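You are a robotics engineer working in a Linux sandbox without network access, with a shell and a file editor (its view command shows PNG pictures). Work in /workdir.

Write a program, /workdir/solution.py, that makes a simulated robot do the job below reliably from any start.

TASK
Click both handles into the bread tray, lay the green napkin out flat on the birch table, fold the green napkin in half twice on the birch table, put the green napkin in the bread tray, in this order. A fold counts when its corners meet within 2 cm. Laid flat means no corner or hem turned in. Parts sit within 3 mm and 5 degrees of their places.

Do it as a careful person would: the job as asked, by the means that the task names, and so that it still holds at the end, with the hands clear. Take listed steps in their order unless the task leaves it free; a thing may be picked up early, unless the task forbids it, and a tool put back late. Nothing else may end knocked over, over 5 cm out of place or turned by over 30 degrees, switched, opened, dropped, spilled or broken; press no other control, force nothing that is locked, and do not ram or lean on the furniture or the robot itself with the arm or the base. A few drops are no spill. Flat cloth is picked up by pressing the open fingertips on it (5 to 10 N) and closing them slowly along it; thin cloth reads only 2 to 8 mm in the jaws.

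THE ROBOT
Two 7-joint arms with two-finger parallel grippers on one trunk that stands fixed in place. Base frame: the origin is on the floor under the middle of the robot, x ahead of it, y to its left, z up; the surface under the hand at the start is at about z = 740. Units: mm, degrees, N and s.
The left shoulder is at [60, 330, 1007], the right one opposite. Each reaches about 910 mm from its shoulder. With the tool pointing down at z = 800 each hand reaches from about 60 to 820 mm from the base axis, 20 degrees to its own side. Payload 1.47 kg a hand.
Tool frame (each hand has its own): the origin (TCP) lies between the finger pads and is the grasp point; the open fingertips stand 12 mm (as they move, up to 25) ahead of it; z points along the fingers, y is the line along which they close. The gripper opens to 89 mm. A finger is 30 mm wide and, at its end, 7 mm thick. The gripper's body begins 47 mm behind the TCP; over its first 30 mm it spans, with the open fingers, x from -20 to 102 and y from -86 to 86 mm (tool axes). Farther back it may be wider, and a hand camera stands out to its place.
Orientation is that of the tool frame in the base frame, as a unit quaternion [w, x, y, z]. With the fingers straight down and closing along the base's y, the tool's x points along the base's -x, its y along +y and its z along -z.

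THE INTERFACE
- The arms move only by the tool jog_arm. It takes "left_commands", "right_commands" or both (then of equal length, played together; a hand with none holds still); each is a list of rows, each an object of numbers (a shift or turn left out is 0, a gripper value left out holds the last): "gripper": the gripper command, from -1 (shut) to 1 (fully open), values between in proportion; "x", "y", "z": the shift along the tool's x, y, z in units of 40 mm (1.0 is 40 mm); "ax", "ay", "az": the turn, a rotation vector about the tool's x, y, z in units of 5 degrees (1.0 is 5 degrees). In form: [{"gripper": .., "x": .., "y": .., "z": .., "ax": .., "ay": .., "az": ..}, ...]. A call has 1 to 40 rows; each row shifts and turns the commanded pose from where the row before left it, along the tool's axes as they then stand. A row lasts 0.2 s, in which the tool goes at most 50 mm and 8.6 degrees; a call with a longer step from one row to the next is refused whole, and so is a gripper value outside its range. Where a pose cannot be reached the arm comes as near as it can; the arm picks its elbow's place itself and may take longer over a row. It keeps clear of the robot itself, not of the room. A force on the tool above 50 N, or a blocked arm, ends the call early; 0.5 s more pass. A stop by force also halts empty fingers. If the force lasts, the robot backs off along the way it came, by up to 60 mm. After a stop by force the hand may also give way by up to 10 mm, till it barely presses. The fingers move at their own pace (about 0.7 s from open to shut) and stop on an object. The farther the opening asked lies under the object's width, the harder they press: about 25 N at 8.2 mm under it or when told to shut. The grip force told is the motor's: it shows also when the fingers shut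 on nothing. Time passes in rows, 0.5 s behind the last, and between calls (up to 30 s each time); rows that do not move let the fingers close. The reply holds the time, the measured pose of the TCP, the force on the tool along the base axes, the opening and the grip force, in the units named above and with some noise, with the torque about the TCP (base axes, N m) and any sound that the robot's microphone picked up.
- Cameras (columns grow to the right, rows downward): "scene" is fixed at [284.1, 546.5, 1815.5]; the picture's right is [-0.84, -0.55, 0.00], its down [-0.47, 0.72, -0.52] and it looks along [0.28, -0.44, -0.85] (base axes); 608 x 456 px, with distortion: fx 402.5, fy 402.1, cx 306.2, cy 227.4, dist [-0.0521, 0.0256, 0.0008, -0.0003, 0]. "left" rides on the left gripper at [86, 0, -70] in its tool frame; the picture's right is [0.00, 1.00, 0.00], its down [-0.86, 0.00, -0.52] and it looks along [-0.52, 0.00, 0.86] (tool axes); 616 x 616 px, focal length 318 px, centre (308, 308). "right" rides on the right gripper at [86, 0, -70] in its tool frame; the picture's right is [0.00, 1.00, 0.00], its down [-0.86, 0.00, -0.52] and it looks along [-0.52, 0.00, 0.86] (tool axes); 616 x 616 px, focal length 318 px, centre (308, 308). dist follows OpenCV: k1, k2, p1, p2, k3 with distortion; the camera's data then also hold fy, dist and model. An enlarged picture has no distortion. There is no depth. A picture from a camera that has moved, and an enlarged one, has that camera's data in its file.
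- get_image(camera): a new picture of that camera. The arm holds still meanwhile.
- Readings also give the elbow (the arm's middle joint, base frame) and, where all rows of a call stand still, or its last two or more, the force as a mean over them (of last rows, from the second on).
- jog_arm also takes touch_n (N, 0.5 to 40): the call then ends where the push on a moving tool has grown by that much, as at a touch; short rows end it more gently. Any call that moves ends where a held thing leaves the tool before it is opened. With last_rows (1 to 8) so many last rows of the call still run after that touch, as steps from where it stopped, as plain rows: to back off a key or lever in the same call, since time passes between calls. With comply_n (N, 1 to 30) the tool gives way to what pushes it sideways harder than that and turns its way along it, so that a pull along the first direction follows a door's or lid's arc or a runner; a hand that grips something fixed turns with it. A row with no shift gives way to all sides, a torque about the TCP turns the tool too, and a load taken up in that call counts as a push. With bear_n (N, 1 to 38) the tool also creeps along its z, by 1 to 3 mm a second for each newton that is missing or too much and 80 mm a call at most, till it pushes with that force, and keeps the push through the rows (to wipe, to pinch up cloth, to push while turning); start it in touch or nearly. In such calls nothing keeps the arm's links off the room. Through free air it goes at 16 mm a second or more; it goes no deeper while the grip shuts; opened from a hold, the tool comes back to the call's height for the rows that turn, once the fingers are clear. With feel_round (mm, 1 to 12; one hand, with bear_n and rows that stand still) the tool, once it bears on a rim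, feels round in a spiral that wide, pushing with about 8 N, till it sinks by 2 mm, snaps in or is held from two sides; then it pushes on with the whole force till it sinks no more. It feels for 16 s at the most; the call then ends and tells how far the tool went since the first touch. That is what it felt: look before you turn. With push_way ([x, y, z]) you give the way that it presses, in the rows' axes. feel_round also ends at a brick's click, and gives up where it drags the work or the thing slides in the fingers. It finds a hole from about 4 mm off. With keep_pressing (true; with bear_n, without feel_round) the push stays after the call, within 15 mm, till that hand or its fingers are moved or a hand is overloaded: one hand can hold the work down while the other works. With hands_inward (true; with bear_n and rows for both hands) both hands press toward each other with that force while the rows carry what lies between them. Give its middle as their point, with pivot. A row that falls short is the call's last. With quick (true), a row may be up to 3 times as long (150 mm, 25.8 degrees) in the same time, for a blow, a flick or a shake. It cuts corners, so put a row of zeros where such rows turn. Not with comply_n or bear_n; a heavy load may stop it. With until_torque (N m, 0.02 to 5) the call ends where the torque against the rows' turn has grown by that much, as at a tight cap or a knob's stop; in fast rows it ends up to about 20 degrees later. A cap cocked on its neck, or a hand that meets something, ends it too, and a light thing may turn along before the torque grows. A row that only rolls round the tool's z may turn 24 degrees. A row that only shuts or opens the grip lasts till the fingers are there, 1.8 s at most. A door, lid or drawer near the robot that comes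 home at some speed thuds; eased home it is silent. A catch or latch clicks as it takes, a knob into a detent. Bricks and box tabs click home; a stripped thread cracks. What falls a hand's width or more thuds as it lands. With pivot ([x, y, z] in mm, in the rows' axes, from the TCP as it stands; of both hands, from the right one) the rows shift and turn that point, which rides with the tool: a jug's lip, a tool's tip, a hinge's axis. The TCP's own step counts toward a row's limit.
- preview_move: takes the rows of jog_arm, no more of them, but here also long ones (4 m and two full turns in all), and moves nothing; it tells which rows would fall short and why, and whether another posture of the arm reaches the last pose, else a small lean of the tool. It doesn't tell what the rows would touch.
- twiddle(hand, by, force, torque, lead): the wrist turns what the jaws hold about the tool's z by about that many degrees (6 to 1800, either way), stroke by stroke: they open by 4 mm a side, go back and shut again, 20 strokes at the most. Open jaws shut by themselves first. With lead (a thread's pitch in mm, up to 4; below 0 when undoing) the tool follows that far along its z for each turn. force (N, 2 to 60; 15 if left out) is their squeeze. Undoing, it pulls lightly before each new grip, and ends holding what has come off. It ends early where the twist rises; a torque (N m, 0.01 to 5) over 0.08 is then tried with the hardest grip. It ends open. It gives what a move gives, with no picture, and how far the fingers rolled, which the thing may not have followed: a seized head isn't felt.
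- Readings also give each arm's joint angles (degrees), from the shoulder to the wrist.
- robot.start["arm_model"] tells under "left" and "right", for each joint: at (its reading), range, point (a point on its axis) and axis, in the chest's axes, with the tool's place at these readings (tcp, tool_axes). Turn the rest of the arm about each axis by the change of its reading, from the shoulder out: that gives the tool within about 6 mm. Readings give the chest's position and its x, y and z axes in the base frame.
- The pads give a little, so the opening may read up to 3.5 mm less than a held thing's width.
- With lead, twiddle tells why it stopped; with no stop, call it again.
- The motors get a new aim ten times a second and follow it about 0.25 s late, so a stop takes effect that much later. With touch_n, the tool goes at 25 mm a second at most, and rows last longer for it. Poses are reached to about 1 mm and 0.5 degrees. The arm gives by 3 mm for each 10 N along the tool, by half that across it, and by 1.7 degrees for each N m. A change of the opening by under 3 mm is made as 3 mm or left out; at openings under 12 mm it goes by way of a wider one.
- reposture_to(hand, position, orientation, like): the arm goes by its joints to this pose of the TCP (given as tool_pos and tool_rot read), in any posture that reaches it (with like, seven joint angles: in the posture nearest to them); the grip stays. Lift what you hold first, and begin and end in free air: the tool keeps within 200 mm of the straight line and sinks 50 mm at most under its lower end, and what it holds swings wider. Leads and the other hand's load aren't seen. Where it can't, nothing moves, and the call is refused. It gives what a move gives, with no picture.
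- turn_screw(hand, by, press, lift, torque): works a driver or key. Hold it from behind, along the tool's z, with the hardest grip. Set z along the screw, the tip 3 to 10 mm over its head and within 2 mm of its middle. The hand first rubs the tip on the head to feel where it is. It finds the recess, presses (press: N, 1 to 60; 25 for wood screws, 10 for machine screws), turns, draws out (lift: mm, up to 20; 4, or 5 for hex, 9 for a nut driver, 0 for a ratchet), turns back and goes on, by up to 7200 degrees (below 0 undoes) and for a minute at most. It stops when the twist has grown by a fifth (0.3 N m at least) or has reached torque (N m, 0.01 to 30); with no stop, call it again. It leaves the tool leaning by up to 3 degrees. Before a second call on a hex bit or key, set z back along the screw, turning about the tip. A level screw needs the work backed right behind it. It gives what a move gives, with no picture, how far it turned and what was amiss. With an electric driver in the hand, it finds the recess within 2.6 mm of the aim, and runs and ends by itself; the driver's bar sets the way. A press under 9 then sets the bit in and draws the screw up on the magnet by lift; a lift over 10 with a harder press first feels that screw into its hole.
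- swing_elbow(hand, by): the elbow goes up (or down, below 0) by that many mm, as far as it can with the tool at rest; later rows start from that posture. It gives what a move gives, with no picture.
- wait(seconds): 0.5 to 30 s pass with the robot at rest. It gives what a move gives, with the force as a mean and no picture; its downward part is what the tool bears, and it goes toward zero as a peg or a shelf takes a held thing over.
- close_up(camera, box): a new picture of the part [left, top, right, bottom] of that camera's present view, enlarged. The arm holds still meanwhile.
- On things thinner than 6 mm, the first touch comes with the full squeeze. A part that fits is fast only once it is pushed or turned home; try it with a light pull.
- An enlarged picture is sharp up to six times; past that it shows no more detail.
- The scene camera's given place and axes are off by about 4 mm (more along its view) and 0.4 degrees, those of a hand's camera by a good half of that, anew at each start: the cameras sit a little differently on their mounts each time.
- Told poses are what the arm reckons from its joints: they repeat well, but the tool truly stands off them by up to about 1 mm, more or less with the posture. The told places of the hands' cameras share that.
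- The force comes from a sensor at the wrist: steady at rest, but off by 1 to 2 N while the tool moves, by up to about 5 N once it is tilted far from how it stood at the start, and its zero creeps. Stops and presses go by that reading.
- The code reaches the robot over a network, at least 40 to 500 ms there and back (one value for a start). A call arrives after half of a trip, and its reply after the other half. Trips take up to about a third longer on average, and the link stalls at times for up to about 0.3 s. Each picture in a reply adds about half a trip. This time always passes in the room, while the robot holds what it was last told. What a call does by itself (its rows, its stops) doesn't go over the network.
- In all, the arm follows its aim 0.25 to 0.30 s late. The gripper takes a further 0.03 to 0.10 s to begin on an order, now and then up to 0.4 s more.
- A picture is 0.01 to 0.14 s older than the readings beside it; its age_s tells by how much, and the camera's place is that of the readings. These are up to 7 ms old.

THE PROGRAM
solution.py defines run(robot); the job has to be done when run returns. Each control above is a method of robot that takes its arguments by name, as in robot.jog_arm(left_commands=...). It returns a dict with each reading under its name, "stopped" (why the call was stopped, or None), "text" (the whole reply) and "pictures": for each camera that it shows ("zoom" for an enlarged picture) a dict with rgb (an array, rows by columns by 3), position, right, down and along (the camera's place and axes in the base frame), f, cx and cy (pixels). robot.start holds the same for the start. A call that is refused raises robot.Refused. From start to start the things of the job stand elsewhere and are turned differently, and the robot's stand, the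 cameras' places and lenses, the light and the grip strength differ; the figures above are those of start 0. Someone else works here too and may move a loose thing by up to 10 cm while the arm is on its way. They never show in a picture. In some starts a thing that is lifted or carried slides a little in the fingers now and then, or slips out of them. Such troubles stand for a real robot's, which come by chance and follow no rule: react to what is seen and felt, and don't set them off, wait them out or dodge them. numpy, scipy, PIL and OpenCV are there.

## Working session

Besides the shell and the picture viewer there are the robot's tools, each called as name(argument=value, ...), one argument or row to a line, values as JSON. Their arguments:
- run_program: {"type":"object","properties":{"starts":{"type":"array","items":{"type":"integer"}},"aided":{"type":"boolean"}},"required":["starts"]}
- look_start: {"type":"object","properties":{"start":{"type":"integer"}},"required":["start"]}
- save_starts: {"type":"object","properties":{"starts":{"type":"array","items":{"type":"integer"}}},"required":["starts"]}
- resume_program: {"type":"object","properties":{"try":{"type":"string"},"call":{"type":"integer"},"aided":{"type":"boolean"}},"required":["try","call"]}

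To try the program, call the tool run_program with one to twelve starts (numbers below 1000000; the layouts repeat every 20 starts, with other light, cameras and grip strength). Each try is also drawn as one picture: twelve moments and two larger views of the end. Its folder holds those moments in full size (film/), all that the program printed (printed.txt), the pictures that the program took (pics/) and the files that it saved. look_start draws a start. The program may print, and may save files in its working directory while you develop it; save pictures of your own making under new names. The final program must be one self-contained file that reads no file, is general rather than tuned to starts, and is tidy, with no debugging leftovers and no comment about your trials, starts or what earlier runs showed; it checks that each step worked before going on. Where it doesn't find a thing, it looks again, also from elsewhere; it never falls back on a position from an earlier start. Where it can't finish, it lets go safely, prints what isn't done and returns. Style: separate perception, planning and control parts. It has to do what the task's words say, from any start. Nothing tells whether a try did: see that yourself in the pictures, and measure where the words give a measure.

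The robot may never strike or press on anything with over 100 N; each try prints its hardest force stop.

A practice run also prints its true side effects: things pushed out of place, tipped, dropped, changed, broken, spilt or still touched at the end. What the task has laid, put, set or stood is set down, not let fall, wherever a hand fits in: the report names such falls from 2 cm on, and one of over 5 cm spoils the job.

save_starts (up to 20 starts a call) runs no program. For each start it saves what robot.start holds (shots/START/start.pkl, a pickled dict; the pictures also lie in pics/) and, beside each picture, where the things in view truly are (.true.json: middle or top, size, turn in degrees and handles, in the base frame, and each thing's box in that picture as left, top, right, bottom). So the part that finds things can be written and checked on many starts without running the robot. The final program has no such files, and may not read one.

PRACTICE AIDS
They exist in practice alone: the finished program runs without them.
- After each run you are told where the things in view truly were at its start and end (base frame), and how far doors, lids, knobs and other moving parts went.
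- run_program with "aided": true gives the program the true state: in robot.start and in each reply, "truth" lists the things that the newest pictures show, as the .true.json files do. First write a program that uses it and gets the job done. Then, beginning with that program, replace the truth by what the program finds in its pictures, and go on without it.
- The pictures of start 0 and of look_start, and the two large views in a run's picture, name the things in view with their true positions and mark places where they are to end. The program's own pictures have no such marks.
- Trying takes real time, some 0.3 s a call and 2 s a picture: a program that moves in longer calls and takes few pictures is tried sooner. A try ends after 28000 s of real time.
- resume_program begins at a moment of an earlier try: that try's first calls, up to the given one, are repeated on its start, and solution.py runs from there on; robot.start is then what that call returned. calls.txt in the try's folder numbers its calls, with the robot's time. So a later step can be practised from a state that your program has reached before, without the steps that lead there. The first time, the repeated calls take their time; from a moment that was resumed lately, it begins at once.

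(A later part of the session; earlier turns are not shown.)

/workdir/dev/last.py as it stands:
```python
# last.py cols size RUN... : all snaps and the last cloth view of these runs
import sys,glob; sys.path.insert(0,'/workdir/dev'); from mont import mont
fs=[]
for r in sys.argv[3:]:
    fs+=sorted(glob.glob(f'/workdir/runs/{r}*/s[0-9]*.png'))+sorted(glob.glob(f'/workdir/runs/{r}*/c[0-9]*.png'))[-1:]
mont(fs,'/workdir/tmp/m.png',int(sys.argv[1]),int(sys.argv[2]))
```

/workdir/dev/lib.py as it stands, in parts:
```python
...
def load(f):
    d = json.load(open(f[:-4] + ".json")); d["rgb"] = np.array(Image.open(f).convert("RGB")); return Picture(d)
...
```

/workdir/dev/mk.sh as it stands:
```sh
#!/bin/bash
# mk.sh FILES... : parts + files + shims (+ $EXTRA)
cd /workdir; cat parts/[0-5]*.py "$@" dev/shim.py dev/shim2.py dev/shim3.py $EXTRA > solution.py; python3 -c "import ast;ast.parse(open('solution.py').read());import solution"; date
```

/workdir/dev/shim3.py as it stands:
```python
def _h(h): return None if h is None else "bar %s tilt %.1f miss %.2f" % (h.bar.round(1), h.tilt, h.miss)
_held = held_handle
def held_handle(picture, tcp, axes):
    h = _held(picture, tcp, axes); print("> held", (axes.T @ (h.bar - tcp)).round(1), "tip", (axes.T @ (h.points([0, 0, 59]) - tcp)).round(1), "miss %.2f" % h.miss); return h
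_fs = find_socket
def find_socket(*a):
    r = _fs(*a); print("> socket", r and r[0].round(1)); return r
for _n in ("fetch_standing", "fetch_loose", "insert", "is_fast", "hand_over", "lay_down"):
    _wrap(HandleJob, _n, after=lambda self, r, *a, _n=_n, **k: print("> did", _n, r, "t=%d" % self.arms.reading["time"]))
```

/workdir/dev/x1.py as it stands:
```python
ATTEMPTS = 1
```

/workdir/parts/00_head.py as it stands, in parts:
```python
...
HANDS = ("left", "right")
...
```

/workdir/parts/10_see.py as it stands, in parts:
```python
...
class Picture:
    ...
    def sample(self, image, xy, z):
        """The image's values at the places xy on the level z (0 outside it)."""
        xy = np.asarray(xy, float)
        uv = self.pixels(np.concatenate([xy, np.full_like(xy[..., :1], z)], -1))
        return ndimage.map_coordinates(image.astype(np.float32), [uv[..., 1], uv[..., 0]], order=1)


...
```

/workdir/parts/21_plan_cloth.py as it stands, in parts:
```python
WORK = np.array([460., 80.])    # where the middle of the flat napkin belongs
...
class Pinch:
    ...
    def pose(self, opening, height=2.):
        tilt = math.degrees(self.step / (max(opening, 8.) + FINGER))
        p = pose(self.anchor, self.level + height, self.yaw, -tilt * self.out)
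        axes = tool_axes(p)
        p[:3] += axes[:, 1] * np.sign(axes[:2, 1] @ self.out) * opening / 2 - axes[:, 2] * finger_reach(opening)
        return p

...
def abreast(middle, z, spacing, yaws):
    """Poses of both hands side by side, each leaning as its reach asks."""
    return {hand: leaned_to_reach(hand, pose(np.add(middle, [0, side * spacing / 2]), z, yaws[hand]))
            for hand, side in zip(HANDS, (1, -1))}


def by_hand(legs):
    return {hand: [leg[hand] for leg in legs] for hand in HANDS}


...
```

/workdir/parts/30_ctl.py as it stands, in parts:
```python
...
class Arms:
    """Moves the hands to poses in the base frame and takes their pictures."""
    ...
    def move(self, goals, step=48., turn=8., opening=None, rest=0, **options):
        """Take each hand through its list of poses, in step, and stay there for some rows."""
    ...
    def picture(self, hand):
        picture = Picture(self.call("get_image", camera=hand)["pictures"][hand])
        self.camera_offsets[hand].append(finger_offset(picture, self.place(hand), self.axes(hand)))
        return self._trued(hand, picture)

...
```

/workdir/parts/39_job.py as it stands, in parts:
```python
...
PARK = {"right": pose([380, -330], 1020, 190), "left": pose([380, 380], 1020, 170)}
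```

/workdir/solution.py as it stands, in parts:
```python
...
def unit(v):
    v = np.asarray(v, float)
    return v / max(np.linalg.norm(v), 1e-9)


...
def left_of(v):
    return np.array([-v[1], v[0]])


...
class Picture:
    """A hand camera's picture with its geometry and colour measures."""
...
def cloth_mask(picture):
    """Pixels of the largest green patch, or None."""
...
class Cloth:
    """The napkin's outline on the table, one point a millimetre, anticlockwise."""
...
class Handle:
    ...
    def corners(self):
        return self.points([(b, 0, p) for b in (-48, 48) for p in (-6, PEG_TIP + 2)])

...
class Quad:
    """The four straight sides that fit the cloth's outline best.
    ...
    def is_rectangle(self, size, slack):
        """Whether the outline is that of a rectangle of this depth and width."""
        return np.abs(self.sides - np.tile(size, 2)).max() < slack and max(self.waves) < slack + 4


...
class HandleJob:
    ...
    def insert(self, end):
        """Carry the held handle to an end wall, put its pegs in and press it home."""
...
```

View /workdir/tmp/m.png

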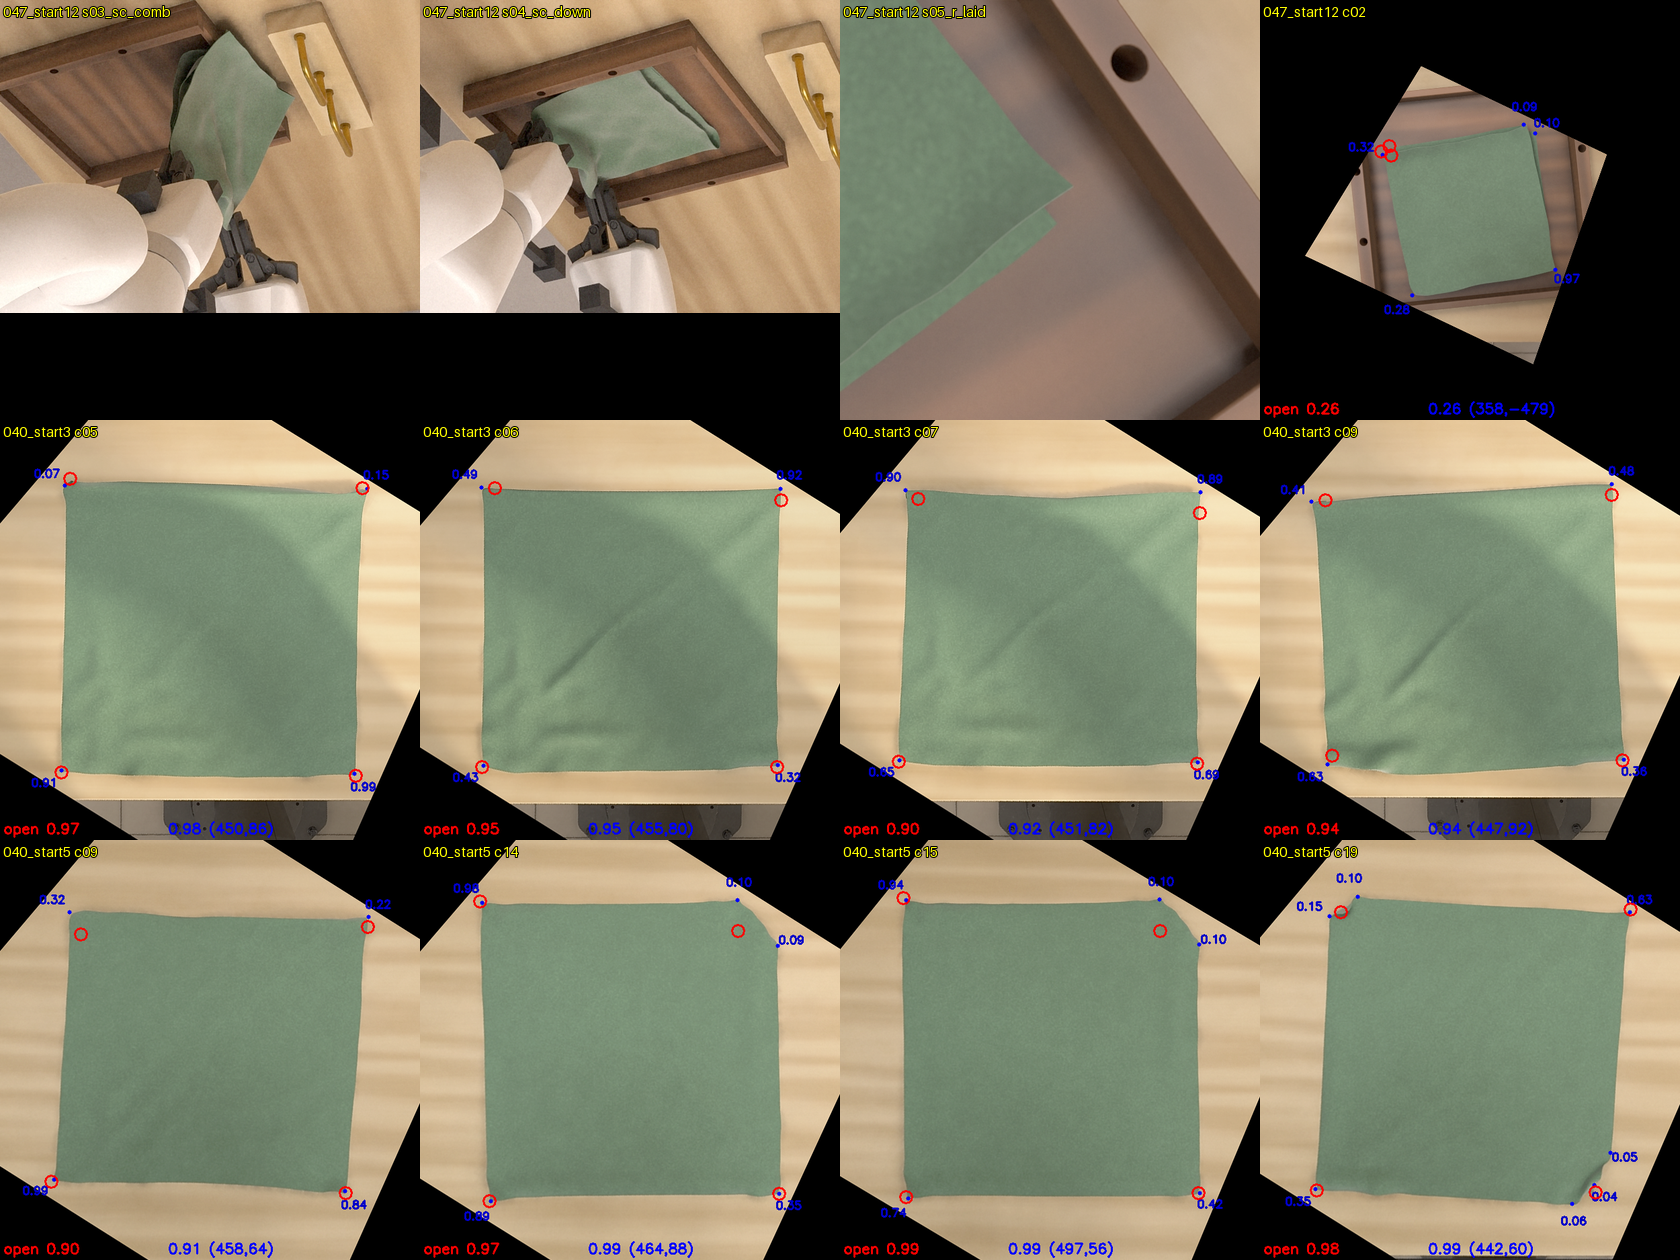

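```bash
cd /workdir && cat > dev/e28.py <<'E'
def run(robot):
    arms = Arms(robot)
    yaws = {"left": 270., "right": 90.}
    arms.move(abreast(WORK, 1145, 324, yaws), opening=3)
    for y, lean, x in ((80, 0, 185), (80, -25, 185), (40, -25, 185), (0, 0, 185)):
        def at(x, z, lean=lean): return {h: pose([x, y + s * 162], z, yaws[h], (lean, 0)) for h, s in zip(HANDS, (1, -1))}
        t = arms.reading["time"]
        arms.move(by_hand([at(x, 1120), at(x, 1020)]), step=40, rest=1)
        print("!", y, lean, [np.round(arms.pose(h) - at(x, 1020)[h]).tolist() for h in HANDS], "dt %.1f" % (arms.reading["time"] - t))
        arms.move(by_hand([at(300, 1000), at(400, 920, 0)]), step=30, rest=1)
        print("! dt %.1f" % (arms.reading["time"] - t))
        arms.move(abreast(WORK, 1145, 324, yaws))
    arms.move({"left": pose([200, 0], 1000, 180), "right": PARK["right"]}, opening=88)
    P = arms.picture("left")
    xs = np.arange(0, 330, 1.); ys = np.arange(-300, 300, 1.)
    X, Y = np.meshgrid(xs[::-1], ys[::-1], indexing="ij")
    im = np.dstack([P.sample(P.rgb[..., c], np.dstack([X, Y]), 740.) for c in range(3)])
    im = (255 * (im / 255.) ** .6).astype(np.uint8).copy()
    for x in range(50, 330, 50): cv2.putText(im, "-%d" % x, (0, 333 - x), 0, .4, (255, 0, 0), 1)
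    cv2.imwrite("s01_plate.png", im[..., ::-1])
E
EXTRA=dev/x1.py bash dev/mk.sh dev/e28.py
```

```text
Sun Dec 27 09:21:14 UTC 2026
```

run_program(
  starts=[0,3],
  aided=true,
)

```text
start 0: the program ran to its end; ended at 41 s after 15 calls; force stops 0; side effects: none; picture: runs/048_start0/film.png
truly, at the start (base frame, mm): bread tray middle [411.0, -391.0, 756.0], turned -92.0 degrees; brass handle middle [626.0, -457.0, 779.0], turned 175.0 degrees; brass handle middle [636.0, -337.0, 779.0], turned 175.0 degrees; green napkin middle [487.0, 274.0, 763.0], its own corners [[402.0, 223.0, 741.0], [449.0, 339.0, 741.0], [429.0, 309.0, 795.0], [592.0, 179.0, 741.0]], 22% lying open; bread tray top [411.0, -391.0, 748.0], turned -92.0 degrees; handle block middle [631.0, -397.0, 753.0], turned -95.0 degrees
truly, at the end (base frame, mm): bread tray middle [411.0, -391.0, 756.0], turned -92.0 degrees; brass handle middle [626.0, -457.0, 779.0], turned 175.0 degrees; brass handle middle [636.0, -337.0, 779.0], turned 175.0 degrees; green napkin middle [487.0, 274.0, 763.0], its own corners [[402.0, 223.0, 741.0], [449.0, 339.0, 741.0], [429.0, 309.0, 795.0], [592.0, 179.0, 741.0]], 22% lying open; birch table top [646.0, -330.0, 740.0], turned -90.0 degrees; bread tray top [411.0, -391.0, 748.0], turned -92.0 degrees; handle block middle [631.0, -397.0, 753.0], turned -95.0 degrees
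real 50 s; ! 80 0 [[-0.0, 2.0, -0.0, 0.0, -0.0, 0.0], [-0.0, -0.0, -1.0, 0.0, -0.0, 0.0]] dt 2.9 ! dt 5.7 ! 80 -25 [[0.0, 1.0, -0.0, -0.0, 0.0, 0.0], [-0.0, 0.0, 2.0, 0.0, -0.0, -0.0]] dt 2.9 ! dt 5.7 ! 40 -25 [[1.0, 0.0, 0.0, 0.0, 0.0, 0.0], [1.0, -1.0, -0.0, -0.0, 0.0, -0.0]] dt 2.9 ! dt 5.6 ! 0 0 [[0.0, -0.0, -1.0, 0.0, 0.0, 0.0], [-1.0, 1.0, 1.0, -0.0, -0.0, 0.0]] dt 3.1 ! dt 5.8

start 3: the program ran to its end; ended at 45 s after 15 calls; force stops 0; side effects: none; picture: runs/048_start3/film.png
truly, at the start (base frame, mm): bread tray middle [419.0, -475.0, 756.0], turned -86.0 degrees; brass handle middle [643.0, -544.0, 779.0], turned -173.0 degrees; brass handle middle [630.0, -425.0, 779.0], turned -173.0 degrees; green napkin middle [584.0, 226.0, 761.0], its own corners [[503.0, 154.0, 741.0], [540.0, 271.0, 742.0], [533.0, 302.0, 764.0], [720.0, 163.0, 741.0]], 23% lying open; birch table top [646.0, -430.0, 740.0], turned -90.0 degrees; bread tray top [419.0, -475.0, 748.0], turned -86.0 degrees
truly, at the end (base frame, mm): bread tray middle [419.0, -475.0, 756.0], turned -86.0 degrees; brass handle middle [643.0, -544.0, 779.0], turned -173.0 degrees; brass handle middle [630.0, -425.0, 779.0], turned -173.0 degrees; green napkin middle [584.0, 226.0, 761.0], its own corners [[503.0, 154.0, 741.0], [540.0, 271.0, 742.0], [533.0, 302.0, 764.0], [720.0, 163.0, 741.0]], 23% lying open; bread tray top [419.0, -475.0, 748.0], turned -86.0 degrees; handle block middle [637.0, -485.0, 753.0], turned -83.0 degrees
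real 50 s; ! 80 0 [[0.0, 0.0, -0.0, 0.0, -0.0, 0.0], [0.0, -0.0, 0.0, 0.0, 0.0, 0.0]] dt 3.0 ! dt 5.7 ! 80 -25 [[0.0, 0.0, -0.0, -0.0, 0.0, -0.0], [0.0, -2.0, 0.0, 0.0, 0.0, -0.0]] dt 3.7 ! dt 6.3 ! 40 -25 [[0.0, -1.0, -0.0, 0.0, 0.0, -0.0], [-0.0, -1.0, 2.0, 0.0, 0.0, 0.0]] dt 3.7 ! dt 6.3 ! 0 0 [[-1.0, 1.0, 1.0, 0.0, -0.0, 0.0], [-0.0, -1.0, 1.0, -0.0, -0.0, -0.0]] dt 3.1 ! dt 5.8
```

```bash
cd /workdir && python3 dev/last.py 2 600 048; grep -E '^    #' runs/048_start0/log.txt | sed 's/M\[[^]]*\]//g; s/F\[[^]]*\]//g' | cut -c1-400
```

```text
    #1 t=7.5 jog_arm  | l [460.2, 241.7, 1144.3, 270.2, 0.0, 0.0]   g3.1/0 | r [459.1, -81.5, 1145.5, 90.2, 0.0, -0.2]   g2.3/0
    #2 t=10.4 jog_arm  | l [184.9, 243.9, 1019.7, 270.0, -0.1, 0.1]   g3.1/0 | r [184.9, -82.4, 1019.3, 90.2, -0.1, 0.1]   g2.3/0
    #3 t=13.2 jog_arm  | l [400.1, 240.6, 920.2, 270.0, -0.1, -0.1]   g3.1/0 | r [400.0, -82.0, 920.7, 90.0, 0.2, 0.0]   g2.3/0
    #4 t=14.9 jog_arm  | l [459.2, 242.0, 1145.4, 270.0, 0.0, 0.0]   g3.1/0 | r [460.4, -82.1, 1144.4, 90.0, 0.2, 0.1]   g2.3/0
    #5 t=17.8 jog_arm  | l [185.2, 242.8, 1019.7, 269.6, -24.8, 0.1]   g3.1/0 | r [184.5, -81.9, 1021.9, 90.0, -25.4, -0.2]   g2.3/0
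    #6 t=20.6 jog_arm  | l [400.6, 243.3, 920.0, 270.2, -0.2, 0.1]   g3.1/0 | r [400.3, -81.1, 920.7, 90.1, -0.1, 0.2]   g2.3/0
    #7 t=22.3 jog_arm  | l [458.5, 242.1, 1144.3, 270.2, 0.2, 0.0]   g3.1/0 | r [458.6, -82.7, 1145.0, 89.7, 0.1, 0.1]   g2.3/0
    #8 t=25.2 jog_arm  | l [185.7, 202.3, 1020.0, 270.1, -24.9, 0.1]   g3.1/0 | r [185.6, -122.9, 1019.7, 89.9, -24.9, -0.1]   g2.3/0
    #9 t=27.9 jog_arm  | l [399.6, 200.5, 919.8, 269.7, -0.2, -0.1]   g3.1/0 | r [400.3, -121.6, 920.0, 90.2, -0.1, -0.1]   g2.3/0
    #10 t=29.8 jog_arm  | l [459.0, 243.3, 1145.3, 270.1, 0.1, 0.1]   g3.1/0 | r [458.8, -82.3, 1145.3, 90.2, 0.4, -0.1]   g2.3/0
    #11 t=32.9 jog_arm  | l [185.5, 161.5, 1019.3, 270.1, 0.2, 0.0]   g3.1/0 | r [184.4, -160.8, 1020.8, 89.9, -0.2, 0.1]   g2.3/0
    #12 t=35.6 jog_arm  | l [399.9, 160.9, 919.9, 270.2, 0.2, -0.1]   g3.1/0 | r [400.1, -162.1, 920.3, 90.0, -0.2, 0.2]   g2.3/0
    #13 t=37.6 jog_arm  | l [461.0, 242.6, 1145.4, 270.2, 0.1, -0.1]   g3.1/0 | r [460.1, -82.0, 1144.9, 89.8, 0.3, -0.2]   g2.3/0
    #14 t=41.1 jog_arm  | l [197.2, 1.0, 1000.3, 179.7, -0.3, 0.2]   g87.8/0 | r [379.2, -329.5, 1020.0, 190.0, -0.1, -0.1]   g88.1/0
```

View /workdir/tmp/m.png

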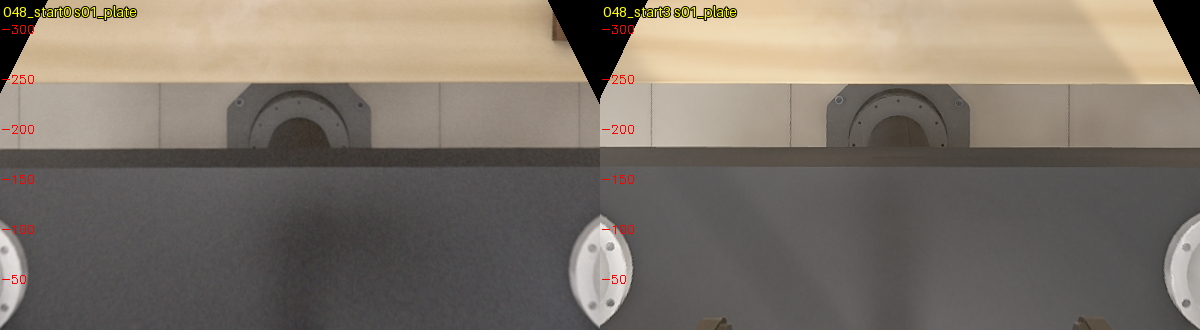

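```bash
cd /workdir && cat > dev/t9.py <<'E'
import sys,glob,re,pickle,json,numpy as np,cv2; sys.path.insert(0,'/workdir'); sys.path.insert(0,'/workdir/dev')
import solution as S
def cases(runs):
    for run in runs:
        for d in sorted(glob.glob(f'/workdir/runs/{run}_*'),key=lambda d:int(d.split('start')[1])):
            for f in sorted(glob.glob(d+'/c[0-9]*.pkl')):
                data,t,level=pickle.load(open(f,'rb'))
                if not t or not (.2<t['lies_open']<.55): continue
                P=S.Picture(data); m=S.cloth_mask(P); c=S.Cloth(P,m,level); q=S.Quad(c)
                for n,fold in enumerate(S.FOLDS,1):
                    if q.is_rectangle(fold.size,18.):
                        C=np.array(t['own_corners']); D=np.linalg.norm(C[:,None]-C,axis=2)
                        err=D.max() if n==2 else np.sort(D,1)[:,1].max()
                        yield d.split('/')[-1].replace('start','')+f[-7:-4],n,err,c,q,C
def rect(c,q,k,img,n=130,depth=70):
    a,b=q.corners[k],q.corners[(k+1)%4]; u=S.unit(b-a)
    xy=a+np.linspace(-.05,1.05,n*2)[None,:,None]*(b-a)+np.arange(-10,depth,.5)[:,None,None]*S.left_of(u)
    return c.picture.sample(img,xy,c.level)
if __name__=='__main__':
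    ims=[]
    for name,n,err,c,q,C in cases(sys.argv[1:]):
        k=2 if n==1 else 1
        g=rect(c,q,k,np.log(c.picture.brightness)); g=g-np.median(g[40:])
        im=np.clip(128+g*350,0,255).astype(np.uint8).copy()
        cv2.putText(im,'%s f%d e%d b%d'%(name,n,err,q.bulge*1000),(3,152),0,.5,255,1); ims.append(im)
    while len(ims)%6: ims.append(ims[0]*0)
    cv2.imwrite('/workdir/tmp/m.png',np.vstack([np.hstack(ims[i:i+6]) for i in range(0,len(ims),6)]))
E
python3 dev/t9.py 040 031
```

```text
(no output)
```

View /workdir/tmp/m.png

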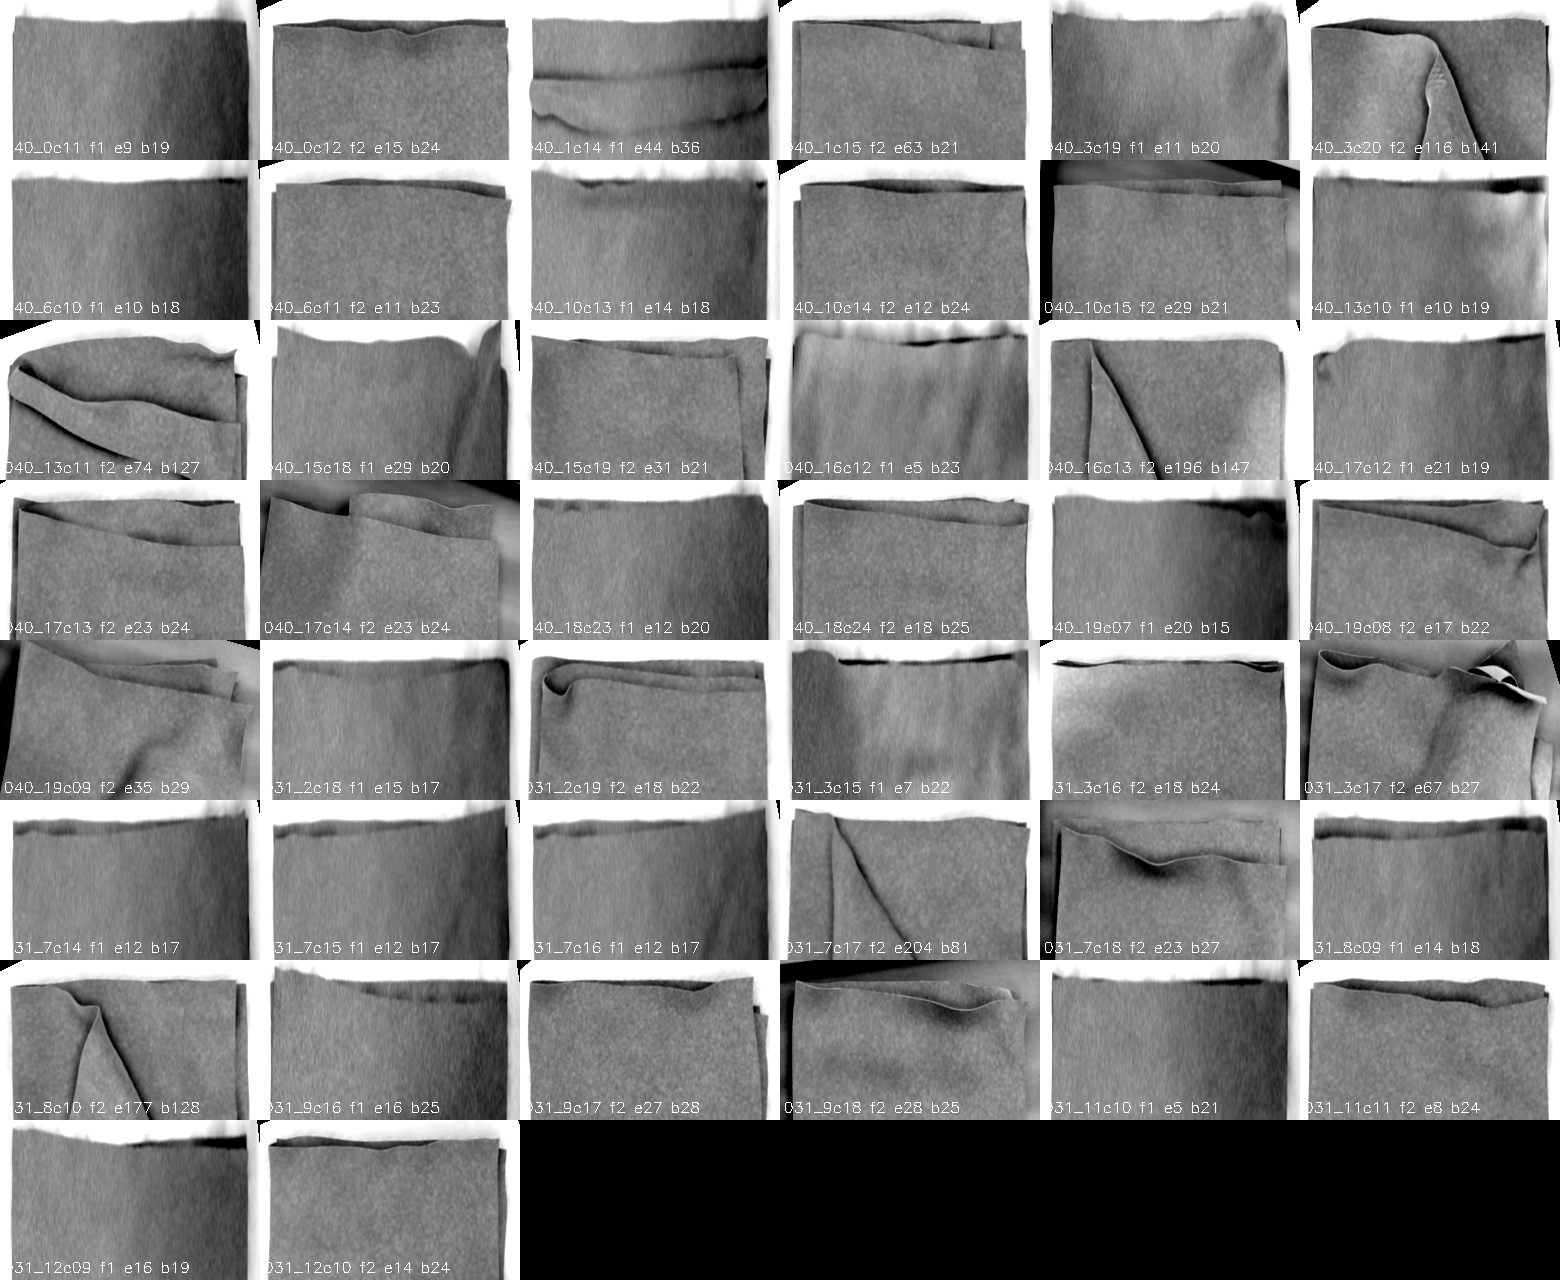

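```bash
cd /workdir && python3 - <<'E'
import glob,re,json,numpy as np
for d in sorted(glob.glob('runs/040_*')+glob.glob('runs/031_*')):
    L=open(d+'/log.txt').read().split('\n'); last=None; out=''; st=0
    for l in L:
        if m:=re.match(r'c(\d+) \w+ area ([\d.]+) true (\[.*\]) ',l):
            last=np.array(json.loads(m[3])); a=float(m[2])
            if st==2: out+=' -> spread %d'%max(np.linalg.norm(p-q) for p in last for q in last); st=3
            if a>.96: flat=last; st=0; out=''
            elif .45<a<.55 and st<2 and 'flat' in dir():
                near=sorted(np.argsort(flat[:,0])[:2],key=lambda k:flat[k,1]); far=sorted(np.argsort(flat[:,0])[2:],key=lambda k:flat[k,1])
                out='flat z %s; Anear z %d B-A %s; Afar z %d'%(flat[[near[0],far[0],far[1],near[1]],2]-741,last[near[1]][2]-741,last[near[0]]-last[near[1]],last[far[1]][2]-741); st=1
        if l.startswith('> pinched') and st in(1,2): out+=' gaps '+str(re.findall(r', ([\d.]+)\)',l)); st=2
    if st==3: print(d[5:],out)
E
```

```text
031_start11 flat z [0 0 6 6]; Anear z 6 B-A [2 2 2]; Afar z 4 gaps ['2.2', '2.5'] -> spread 8
031_start12 flat z [ 0  0 11  6]; Anear z 2 B-A [  1 -11  12]; Afar z 5 gaps ['2.3', '5.2'] -> spread 14
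031_start2 flat z [0 5 0 6]; Anear z 4 B-A [11 -4 10]; Afar z 2 gaps ['1.9', '1.9'] -> spread 18
031_start3 flat z [15  4  0  0]; Anear z 0 B-A [ 3 -7  1]; Afar z 0 gaps ['2.8', '3.1'] -> spread 18
031_start7 flat z [2 6 4 0]; Anear z 1 B-A [8 4 8]; Afar z 1 gaps ['1.7', '2.1'] -> spread 351
031_start8 flat z [10  9  7  0]; Anear z 0 B-A [ 5 -8  7]; Afar z 4 gaps ['1.6', '3.6'] -> spread 177
031_start9 flat z [ 4  9 12  0]; Anear z 0 B-A [  4 -11  11]; Afar z 7 gaps ['2.4', '3.2'] -> spread 27
040_start0 flat z [14  7  0  0]; Anear z 0 B-A [2 1 0]; Afar z 0 gaps ['10.1', '3.1'] -> spread 15
040_start1 flat z [ 5  0  9 12]; Anear z 7 B-A [  4 -40   1]; Afar z 5 gaps ['2.1', '3.7'] -> spread 63
040_start10 flat z [ 7 12  0  1]; Anear z 0 B-A [ 5 -5 13]; Afar z 0 gaps ['2.9', '3.6'] -> spread 12
040_start13 flat z [10  0 14  4]; Anear z 4 B-A [  4 -10  -1]; Afar z 3 gaps ['3.2', '1.9'] -> spread 74
040_start15 flat z [ 2 10  4  1]; Anear z 0 B-A [15 23 11]; Afar z 2 gaps ['2.4', '2.4'] -> spread 31
040_start16 flat z [ 0 12  0  0]; Anear z 0 B-A [ 2 -2  5]; Afar z 0 gaps ['8.8', '3.6'] -> spread 196
040_start17 flat z [12  0  0  4]; Anear z 3 B-A [ 2 -1  2]; Afar z 0 gaps ['2.0', '9.6'] -> spread 23
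040_start18 flat z [10 11  3  6]; Anear z 0 B-A [11  5  3]; Afar z 0 gaps ['10.8', '9.2'] -> spread 18
040_start19 flat z [ 5  0 10  0]; Anear z 0 B-A [  3 -13  16]; Afar z 4 gaps ['2.7', '11.6'] -> spread 17
040_start3 flat z [15  0  0  5]; Anear z 0 B-A [5 2 1]; Afar z 0 gaps ['9.9', '3.1'] -> spread 116
040_start6 flat z [11  7  2  8]; Anear z 3 B-A [ 4 -5  0]; Afar z 0 gaps ['3.1', '3.7'] -> spread 11
```

```bash
cd /workdir && wc -l parts/*.py && cat parts/00_head.py parts/21_plan_cloth.py
```

```text
  105 parts/00_head.py
  146 parts/10_see.py
  231 parts/11_see_parts.py
   86 parts/12_see_cloth.py
   94 parts/20_plan.py
  196 parts/21_plan_cloth.py
  106 parts/30_ctl.py
   77 parts/31_ctl_cloth.py
    4 parts/39_job.py
  261 parts/40_handles.py
  310 parts/50_napkin.py
 1616 total
"""Fit two handles to a bread tray, then flatten, fold and put away a napkin.

The file has five parts: geometry, perception (pictures to measurements),
planning (measurements to poses), control (poses to motion) and the job.
Lengths are in mm, angles in degrees, all in the robot's base frame.
"""
import math
import re
from dataclasses import dataclass

import cv2
import numpy as np
from scipy import ndimage
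from scipy.optimize import least_squares
from scipy.spatial.transform import Rotation

HANDS = ("left", "right")
SHOULDER = {"left": np.array([60., 330., 1007.]), "right": np.array([60., -330., 1007.])}
CAMERA_IN_TOOL = np.array([86., 0., -70.])
FULL_OPENING = 88.9
FINGERTIP = 24.5        # how far the nearly shut fingertips stand ahead of the TCP
TABLE = 740.

NAPKIN = 350.           # side of the napkin
TRAY_SIZE = (272., 256.)
TRAY_FLOOR, RIM = 748., 772.
SOCKET_OFFSET = 128.5   # from the tray's middle to the holes of an end wall
PEG_SPACING = 80.
COLLAR, PEG_TIP = 41., 59.      # below the axis of a handle's bar
BLOCK_TOP = 766.


class Trouble(Exception):
    """A step that cannot be finished."""


# ---------------------------------------------------------------- geometry
# A pose is [x, y, z, yaw, lean_x, lean_y]. The yaw is not wrapped, so that it
# tells where the wrist is in its range; at 180 the hand camera is on the far
# side. The lean is the fingers' tilt from straight down, as a vector.

def unit(v):
    v = np.asarray(v, float)
    return v / max(np.linalg.norm(v), 1e-9)


def heading(v):
    return math.degrees(math.atan2(v[1], v[0]))


def direction(degrees):
    return np.array([math.cos(math.radians(degrees)), math.sin(math.radians(degrees))])


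def left_of(v):
    return np.array([-v[1], v[0]])


def nearest_turn(angle, target, period=360.):
    return angle + period * round((target - angle) / period)


def angle_between(a, b):
    return math.degrees(math.acos(np.clip(unit(a) @ unit(b), -1., 1.)))


def distance(a, b):
    return float(np.linalg.norm(np.asarray(a, float) - b))


def pose(xy, z, yaw, lean=(0., 0.)):
    return np.array([xy[0], xy[1], z, yaw, lean[0], lean[1]], float)


def lean_matrix(lean):
    return Rotation.from_rotvec([lean[1], -lean[0], 0.], degrees=True).as_matrix()


def tool_axes(p):
    turn = Rotation.from_euler("z", p[3], degrees=True).as_matrix()
    return lean_matrix(p[4:6]) @ turn @ np.diag([-1., 1., -1.])


def pose_of(place, axes, near_yaw):
    """The pose with these tool axes, its yaw as near as can be to a given one."""
    lean = unit(axes[:2, 2]) * angle_between(axes[:, 2], [0, 0, -1])
    yaw = heading(-(lean_matrix(lean).T @ axes)[:, 0])
    return pose(place, place[2], nearest_turn(yaw, near_yaw), lean)


def fit_line(points):
    """Middle, direction (first point to last) and largest miss of a line fit."""
    middle = points.mean(0)
    along = np.linalg.svd(points - middle, full_matrices=False)[2][0]
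    if along @ (points[-1] - points[0]) < 0:
        along = -along
    return middle, along, float(np.abs((points - middle) @ left_of(along)).max())


def crossing(p, u, q, v):
    """Where the line through p along u meets the line through q along v."""
    across = u @ left_of(v)
    return p + u * ((q - p) @ left_of(v)) / across if abs(across) > 1e-3 else (p + q) / 2


WORK = np.array([460., 80.])    # where the middle of the flat napkin belongs
FLAP = 30.                      # how much of an edge is turned up between the pads
CURL = 5.                       # how much shorter that part stays once it is laid down
LAYER = .78                     # thickness of the cloth under a fingertip
FINGER = 7.                     # thickness of a fingertip
INSET = 13.                     # from a side hem to the middle of the fingers
BULGE = .045                    # the strongest crease within a napkin that lies flat


def finger_reach(opening):
    """How far the fingertips stand ahead of the TCP."""
    return float(np.interp(opening, [5, 20, 40, 60, 75, 89], [24.1, 24.7, 23.6, 20.6, 16.6, 11.8]))


@dataclass
class Pinch:
    """One fingertip stays on the cloth at the anchor while the other slides up to it."""
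    anchor: np.ndarray
    out: np.ndarray         # from the anchor toward the sliding finger
    width: float
    near_yaw: float
    step: float = 0.        # how much lower the sliding fingertip stands, beside a stack of layers
    level: float = TABLE

    @property
    def yaw(self):
        return nearest_turn(heading(self.out) + 90, self.near_yaw, 180)

    def pose(self, opening, height=2.):
        tilt = math.degrees(self.step / (max(opening, 8.) + FINGER))
        p = pose(self.anchor, self.level + height, self.yaw, -tilt * self.out)
        axes = tool_axes(p)
        p[:3] += axes[:, 1] * np.sign(axes[:2, 1] @ self.out) * opening / 2 - axes[:, 2] * finger_reach(opening)
        return p

    def suits(self, hand, tray):
        """Whether the hand gets there, clear of the trunk and of the tray."""
        p = self.pose(self.width)
        return (wrist_distance(hand, p) < REACH + 14 and abs(p[3] - easy_yaw(hand, p)) < 160 and p[0] > 215
                and tray.local(p)[0] > TRAY_SIZE[0] / 2 + 55)


def edge_pinch(tip, hem, side, near_yaw, layers=1, margin=10.):
    """Turns up the cloth's edge beside a corner, from which a hem and a side lead away."""
    inward = left_of(hem) * np.sign(left_of(hem) @ side)
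    flap = FLAP + 4 * (layers - 1)
    return Pinch(tip + INSET * hem + flap * inward, -inward, flap + margin, near_yaw, layers * LAYER)


def tip_pinch(tip, inward, near_yaw, layers=1):
    """Gathers a corner along its middle line."""
    return Pinch(tip + 36 * inward, -inward, 44., near_yaw, layers * LAYER)


def middle_pinch(cloth, tray):
    """A hand, and its pinch amid the cloth, as far from the tray's walls as can be."""
    places = (cloth.outline[::8, None] + np.linspace(.1, 1, 10)[:, None] * (cloth.middle - cloth.outline[::8, None]))
    place = max(places.reshape(-1, 2), key=lambda xy: min(abs(tray.depth(xy)), 90) + min(cloth.depth(xy), 30) * 2)
    hand = "left" if place[1] > 0 else "right"
    level = TRAY_FLOOR if tray.depth(place) > 0 else TABLE
    return hand, Pinch(place + [22, 0], np.array([-1., 0.]), 44., 180., 0., level)


def flap_stroke(foot, way, yaw):
    """Irons an upright flap flat, from behind the place where it stands."""
    return Pinch(foot - 18 * way, way, 50., yaw, -1.)


def corner_stroke(hand, quad, k):
    """Irons a corner outward, from behind whatever lies turned over on it."""
    inward = unit(sum(quad.hems(k)))
    depth = max(55., 2 * quad.gaps[k] + 30)
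    return Pinch(quad.corners[k] + depth * inward, -inward, min(85., depth + 3), easy_yaw(hand, quad.corners[k]))


def abreast(middle, z, spacing, yaws):
    """Poses of both hands side by side, each leaning as its reach asks."""
    return {hand: leaned_to_reach(hand, pose(np.add(middle, [0, side * spacing / 2]), z, yaws[hand]))
            for hand, side in zip(HANDS, (1, -1))}


def by_hand(legs):
    return {hand: [leg[hand] for leg in legs] for hand in HANDS}


@dataclass
class Pair:
    """Two corners at the ends of one hem, one for each hand."""
    pinches: dict
    turn: float             # brings the hem abreast of the robot
    body: float             # 1 if the cloth then lies beyond the hem, else -1
    score: float


def pair_on(first, second, score):
    """The pair on the hem that runs anticlockwise between two corners."""
    hem = second.tip - first.tip
    body = 1. if hem @ direction(65) < 0 else -1.
    ends = [(first.tip, first.ahead, first.back), (second.tip, second.back, second.ahead)]
    ends = dict(zip(HANDS, ends if body > 0 else ends[::-1]))
    turn = nearest_turn(90 - heading(-body * hem), 0)
    pinches = {hand: edge_pinch(*ends[hand], yaw - turn) for hand, yaw in zip(HANDS, (90, 270))}
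    return Pair(pinches, turn, body, score - abs(turn) / 900)


def pairs_of(cloth, tray):
    """Neighbouring corners within reach, those first that look most like bare ones."""
    pairs = []
    for first in cloth.corners:
        for second in cloth.corners:
            hem, run = second.tip - first.tip, (second.index - first.index) % len(cloth.outline)
            if (250 < np.linalg.norm(hem) < NAPKIN + 15 and run < NAPKIN + 35
                    and max(angle_between(first.ahead, hem), angle_between(second.back, -hem)) < 35):
                pairs.append(pair_on(first, second, min(first.clean, second.clean)
                                     + .3 * max(first.clean, second.clean) + np.linalg.norm(hem) / 2000))
    pairs = [pair for pair in pairs if all(pinch.suits(hand, tray) for hand, pinch in pair.pinches.items())]
    return sorted(pairs, key=lambda pair: -pair.score)


def corner_pinch(hand, corner, toward=None):
    """A pinch along the hem that leads toward a place, else along the straighter one."""
    hems = [(corner.ahead, corner.back), (corner.back, corner.ahead)]
    if toward is None and corner.run_back > corner.run_ahead:
        hems.reverse()
    if toward is not None and (corner.back - corner.ahead) @ (toward - corner.tip) > 0:
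        hems.reverse()
    if corner.clean < .2:
        return tip_pinch(corner.tip, corner.inward, easy_yaw(hand, corner.tip))
    return edge_pinch(corner.tip, *hems[0], easy_yaw(hand, corner.tip))


@dataclass
class Fold:
    """For each hand, the number of the corner that it takes and of the one that it lays it on."""
    starts: dict
    ends: dict
    layers: int
    left_share: float       # the left hand's share of a difference in the two hems' lengths
    size: tuple             # depth and width of the result

    def hems(self, quad):
        """For each hand, the directions from its corner to the other hand's and to its goal."""
        return {hand: tuple(unit(quad.corners[k] - quad.corners[self.starts[hand]])
                            for k in (self.starts[other], self.ends[hand])) for hand, other in (HANDS, HANDS[::-1])}


FOLDS = [Fold({"right": 0, "left": 1}, {"right": 3, "left": 2}, 1, .5, (NAPKIN + 2, NAPKIN / 2 + 2)),
         Fold({"right": 0, "left": 3}, {"right": 1, "left": 2}, 2, 0., (NAPKIN / 2 + 2, NAPKIN / 2 + 2))]


def fold_goals(fold, starts, targets, way, flap):
    """The hands' poses that bring the carried edge onto the one between the targets."""
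    hem = unit(targets["right"] - targets["left"])
    way = left_of(hem) * np.sign(left_of(hem) @ way)
    spacing = distance(starts["left"][:2], starts["right"][:2]) - 1
    spare = distance(targets["left"], targets["right"]) - 2 * INSET - spacing
    left = targets["left"] + (INSET + fold.left_share * spare) * hem - (flap - CURL) * way
    return {hand: pose(left + along * hem, TABLE + FINGERTIP + 7, nearest_turn(heading(hem), starts[hand][3], 180))
            for hand, along in zip(HANDS, (0, spacing))}, hem, way


def fold_pose(start, end, share):
    """The hand's pose at a share of its way over a fold: up at 45 degrees, and down again."""
    rise = min(share, 1 - share) * distance(start[:2], end[:2]) + 8 * math.sin(math.pi * share)
    between = start + share * (end - start)
    return pose(between, end[2] + rise, between[3])


def lifting_poses(pinch):
    """Draws the folded napkin up by its closed corner, so that it hangs straight."""
    return [pose(pinch.anchor + shift, z, pinch.yaw) for shift, z in
            (((-10, -10), 830), ((-50, -60), 930), ((-60, -120), 1040))]


def laying_poses(tray, near_yaw):
    """Lowers the hanging napkin's tip over the tray's far left corner and draws it in along the diagonal."""
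    way = direction(heading(tray.along) - 50)
    stops = ((195, -24, 1040), (195, -24, 995), (120, -22, 985), (60, -16, 945), (-20, -6, 870), (-90, 0, 783))
    yaw = nearest_turn(heading(way) + 90, near_yaw, 180)
    return [pose(tray.middle + ahead * way + aside * left_of(way), z, yaw) for ahead, aside, z in stops]


def is_in_place(quad, slack):
    """Whether the whole napkin lies spread where both hands can fold it."""
    skew = nearest_turn(heading(quad.corners[1] - quad.corners[0]), 0)
    return quad.is_rectangle((NAPKIN + 2, NAPKIN + 2), slack) and abs(skew) < 8 and distance(quad.middle, WORK) < 25


def is_well_folded(quad, size):
    return quad.is_rectangle(size, 12.) and quad.gaps.max() < 16 and quad.bulge < BULGE


def lies_in_tray(quad, tray):
    return quad.is_rectangle(FOLDS[1].size, 18.) and quad.bulge < 1.5 * BULGE and tray.depth(quad.corners).min() > -5
```

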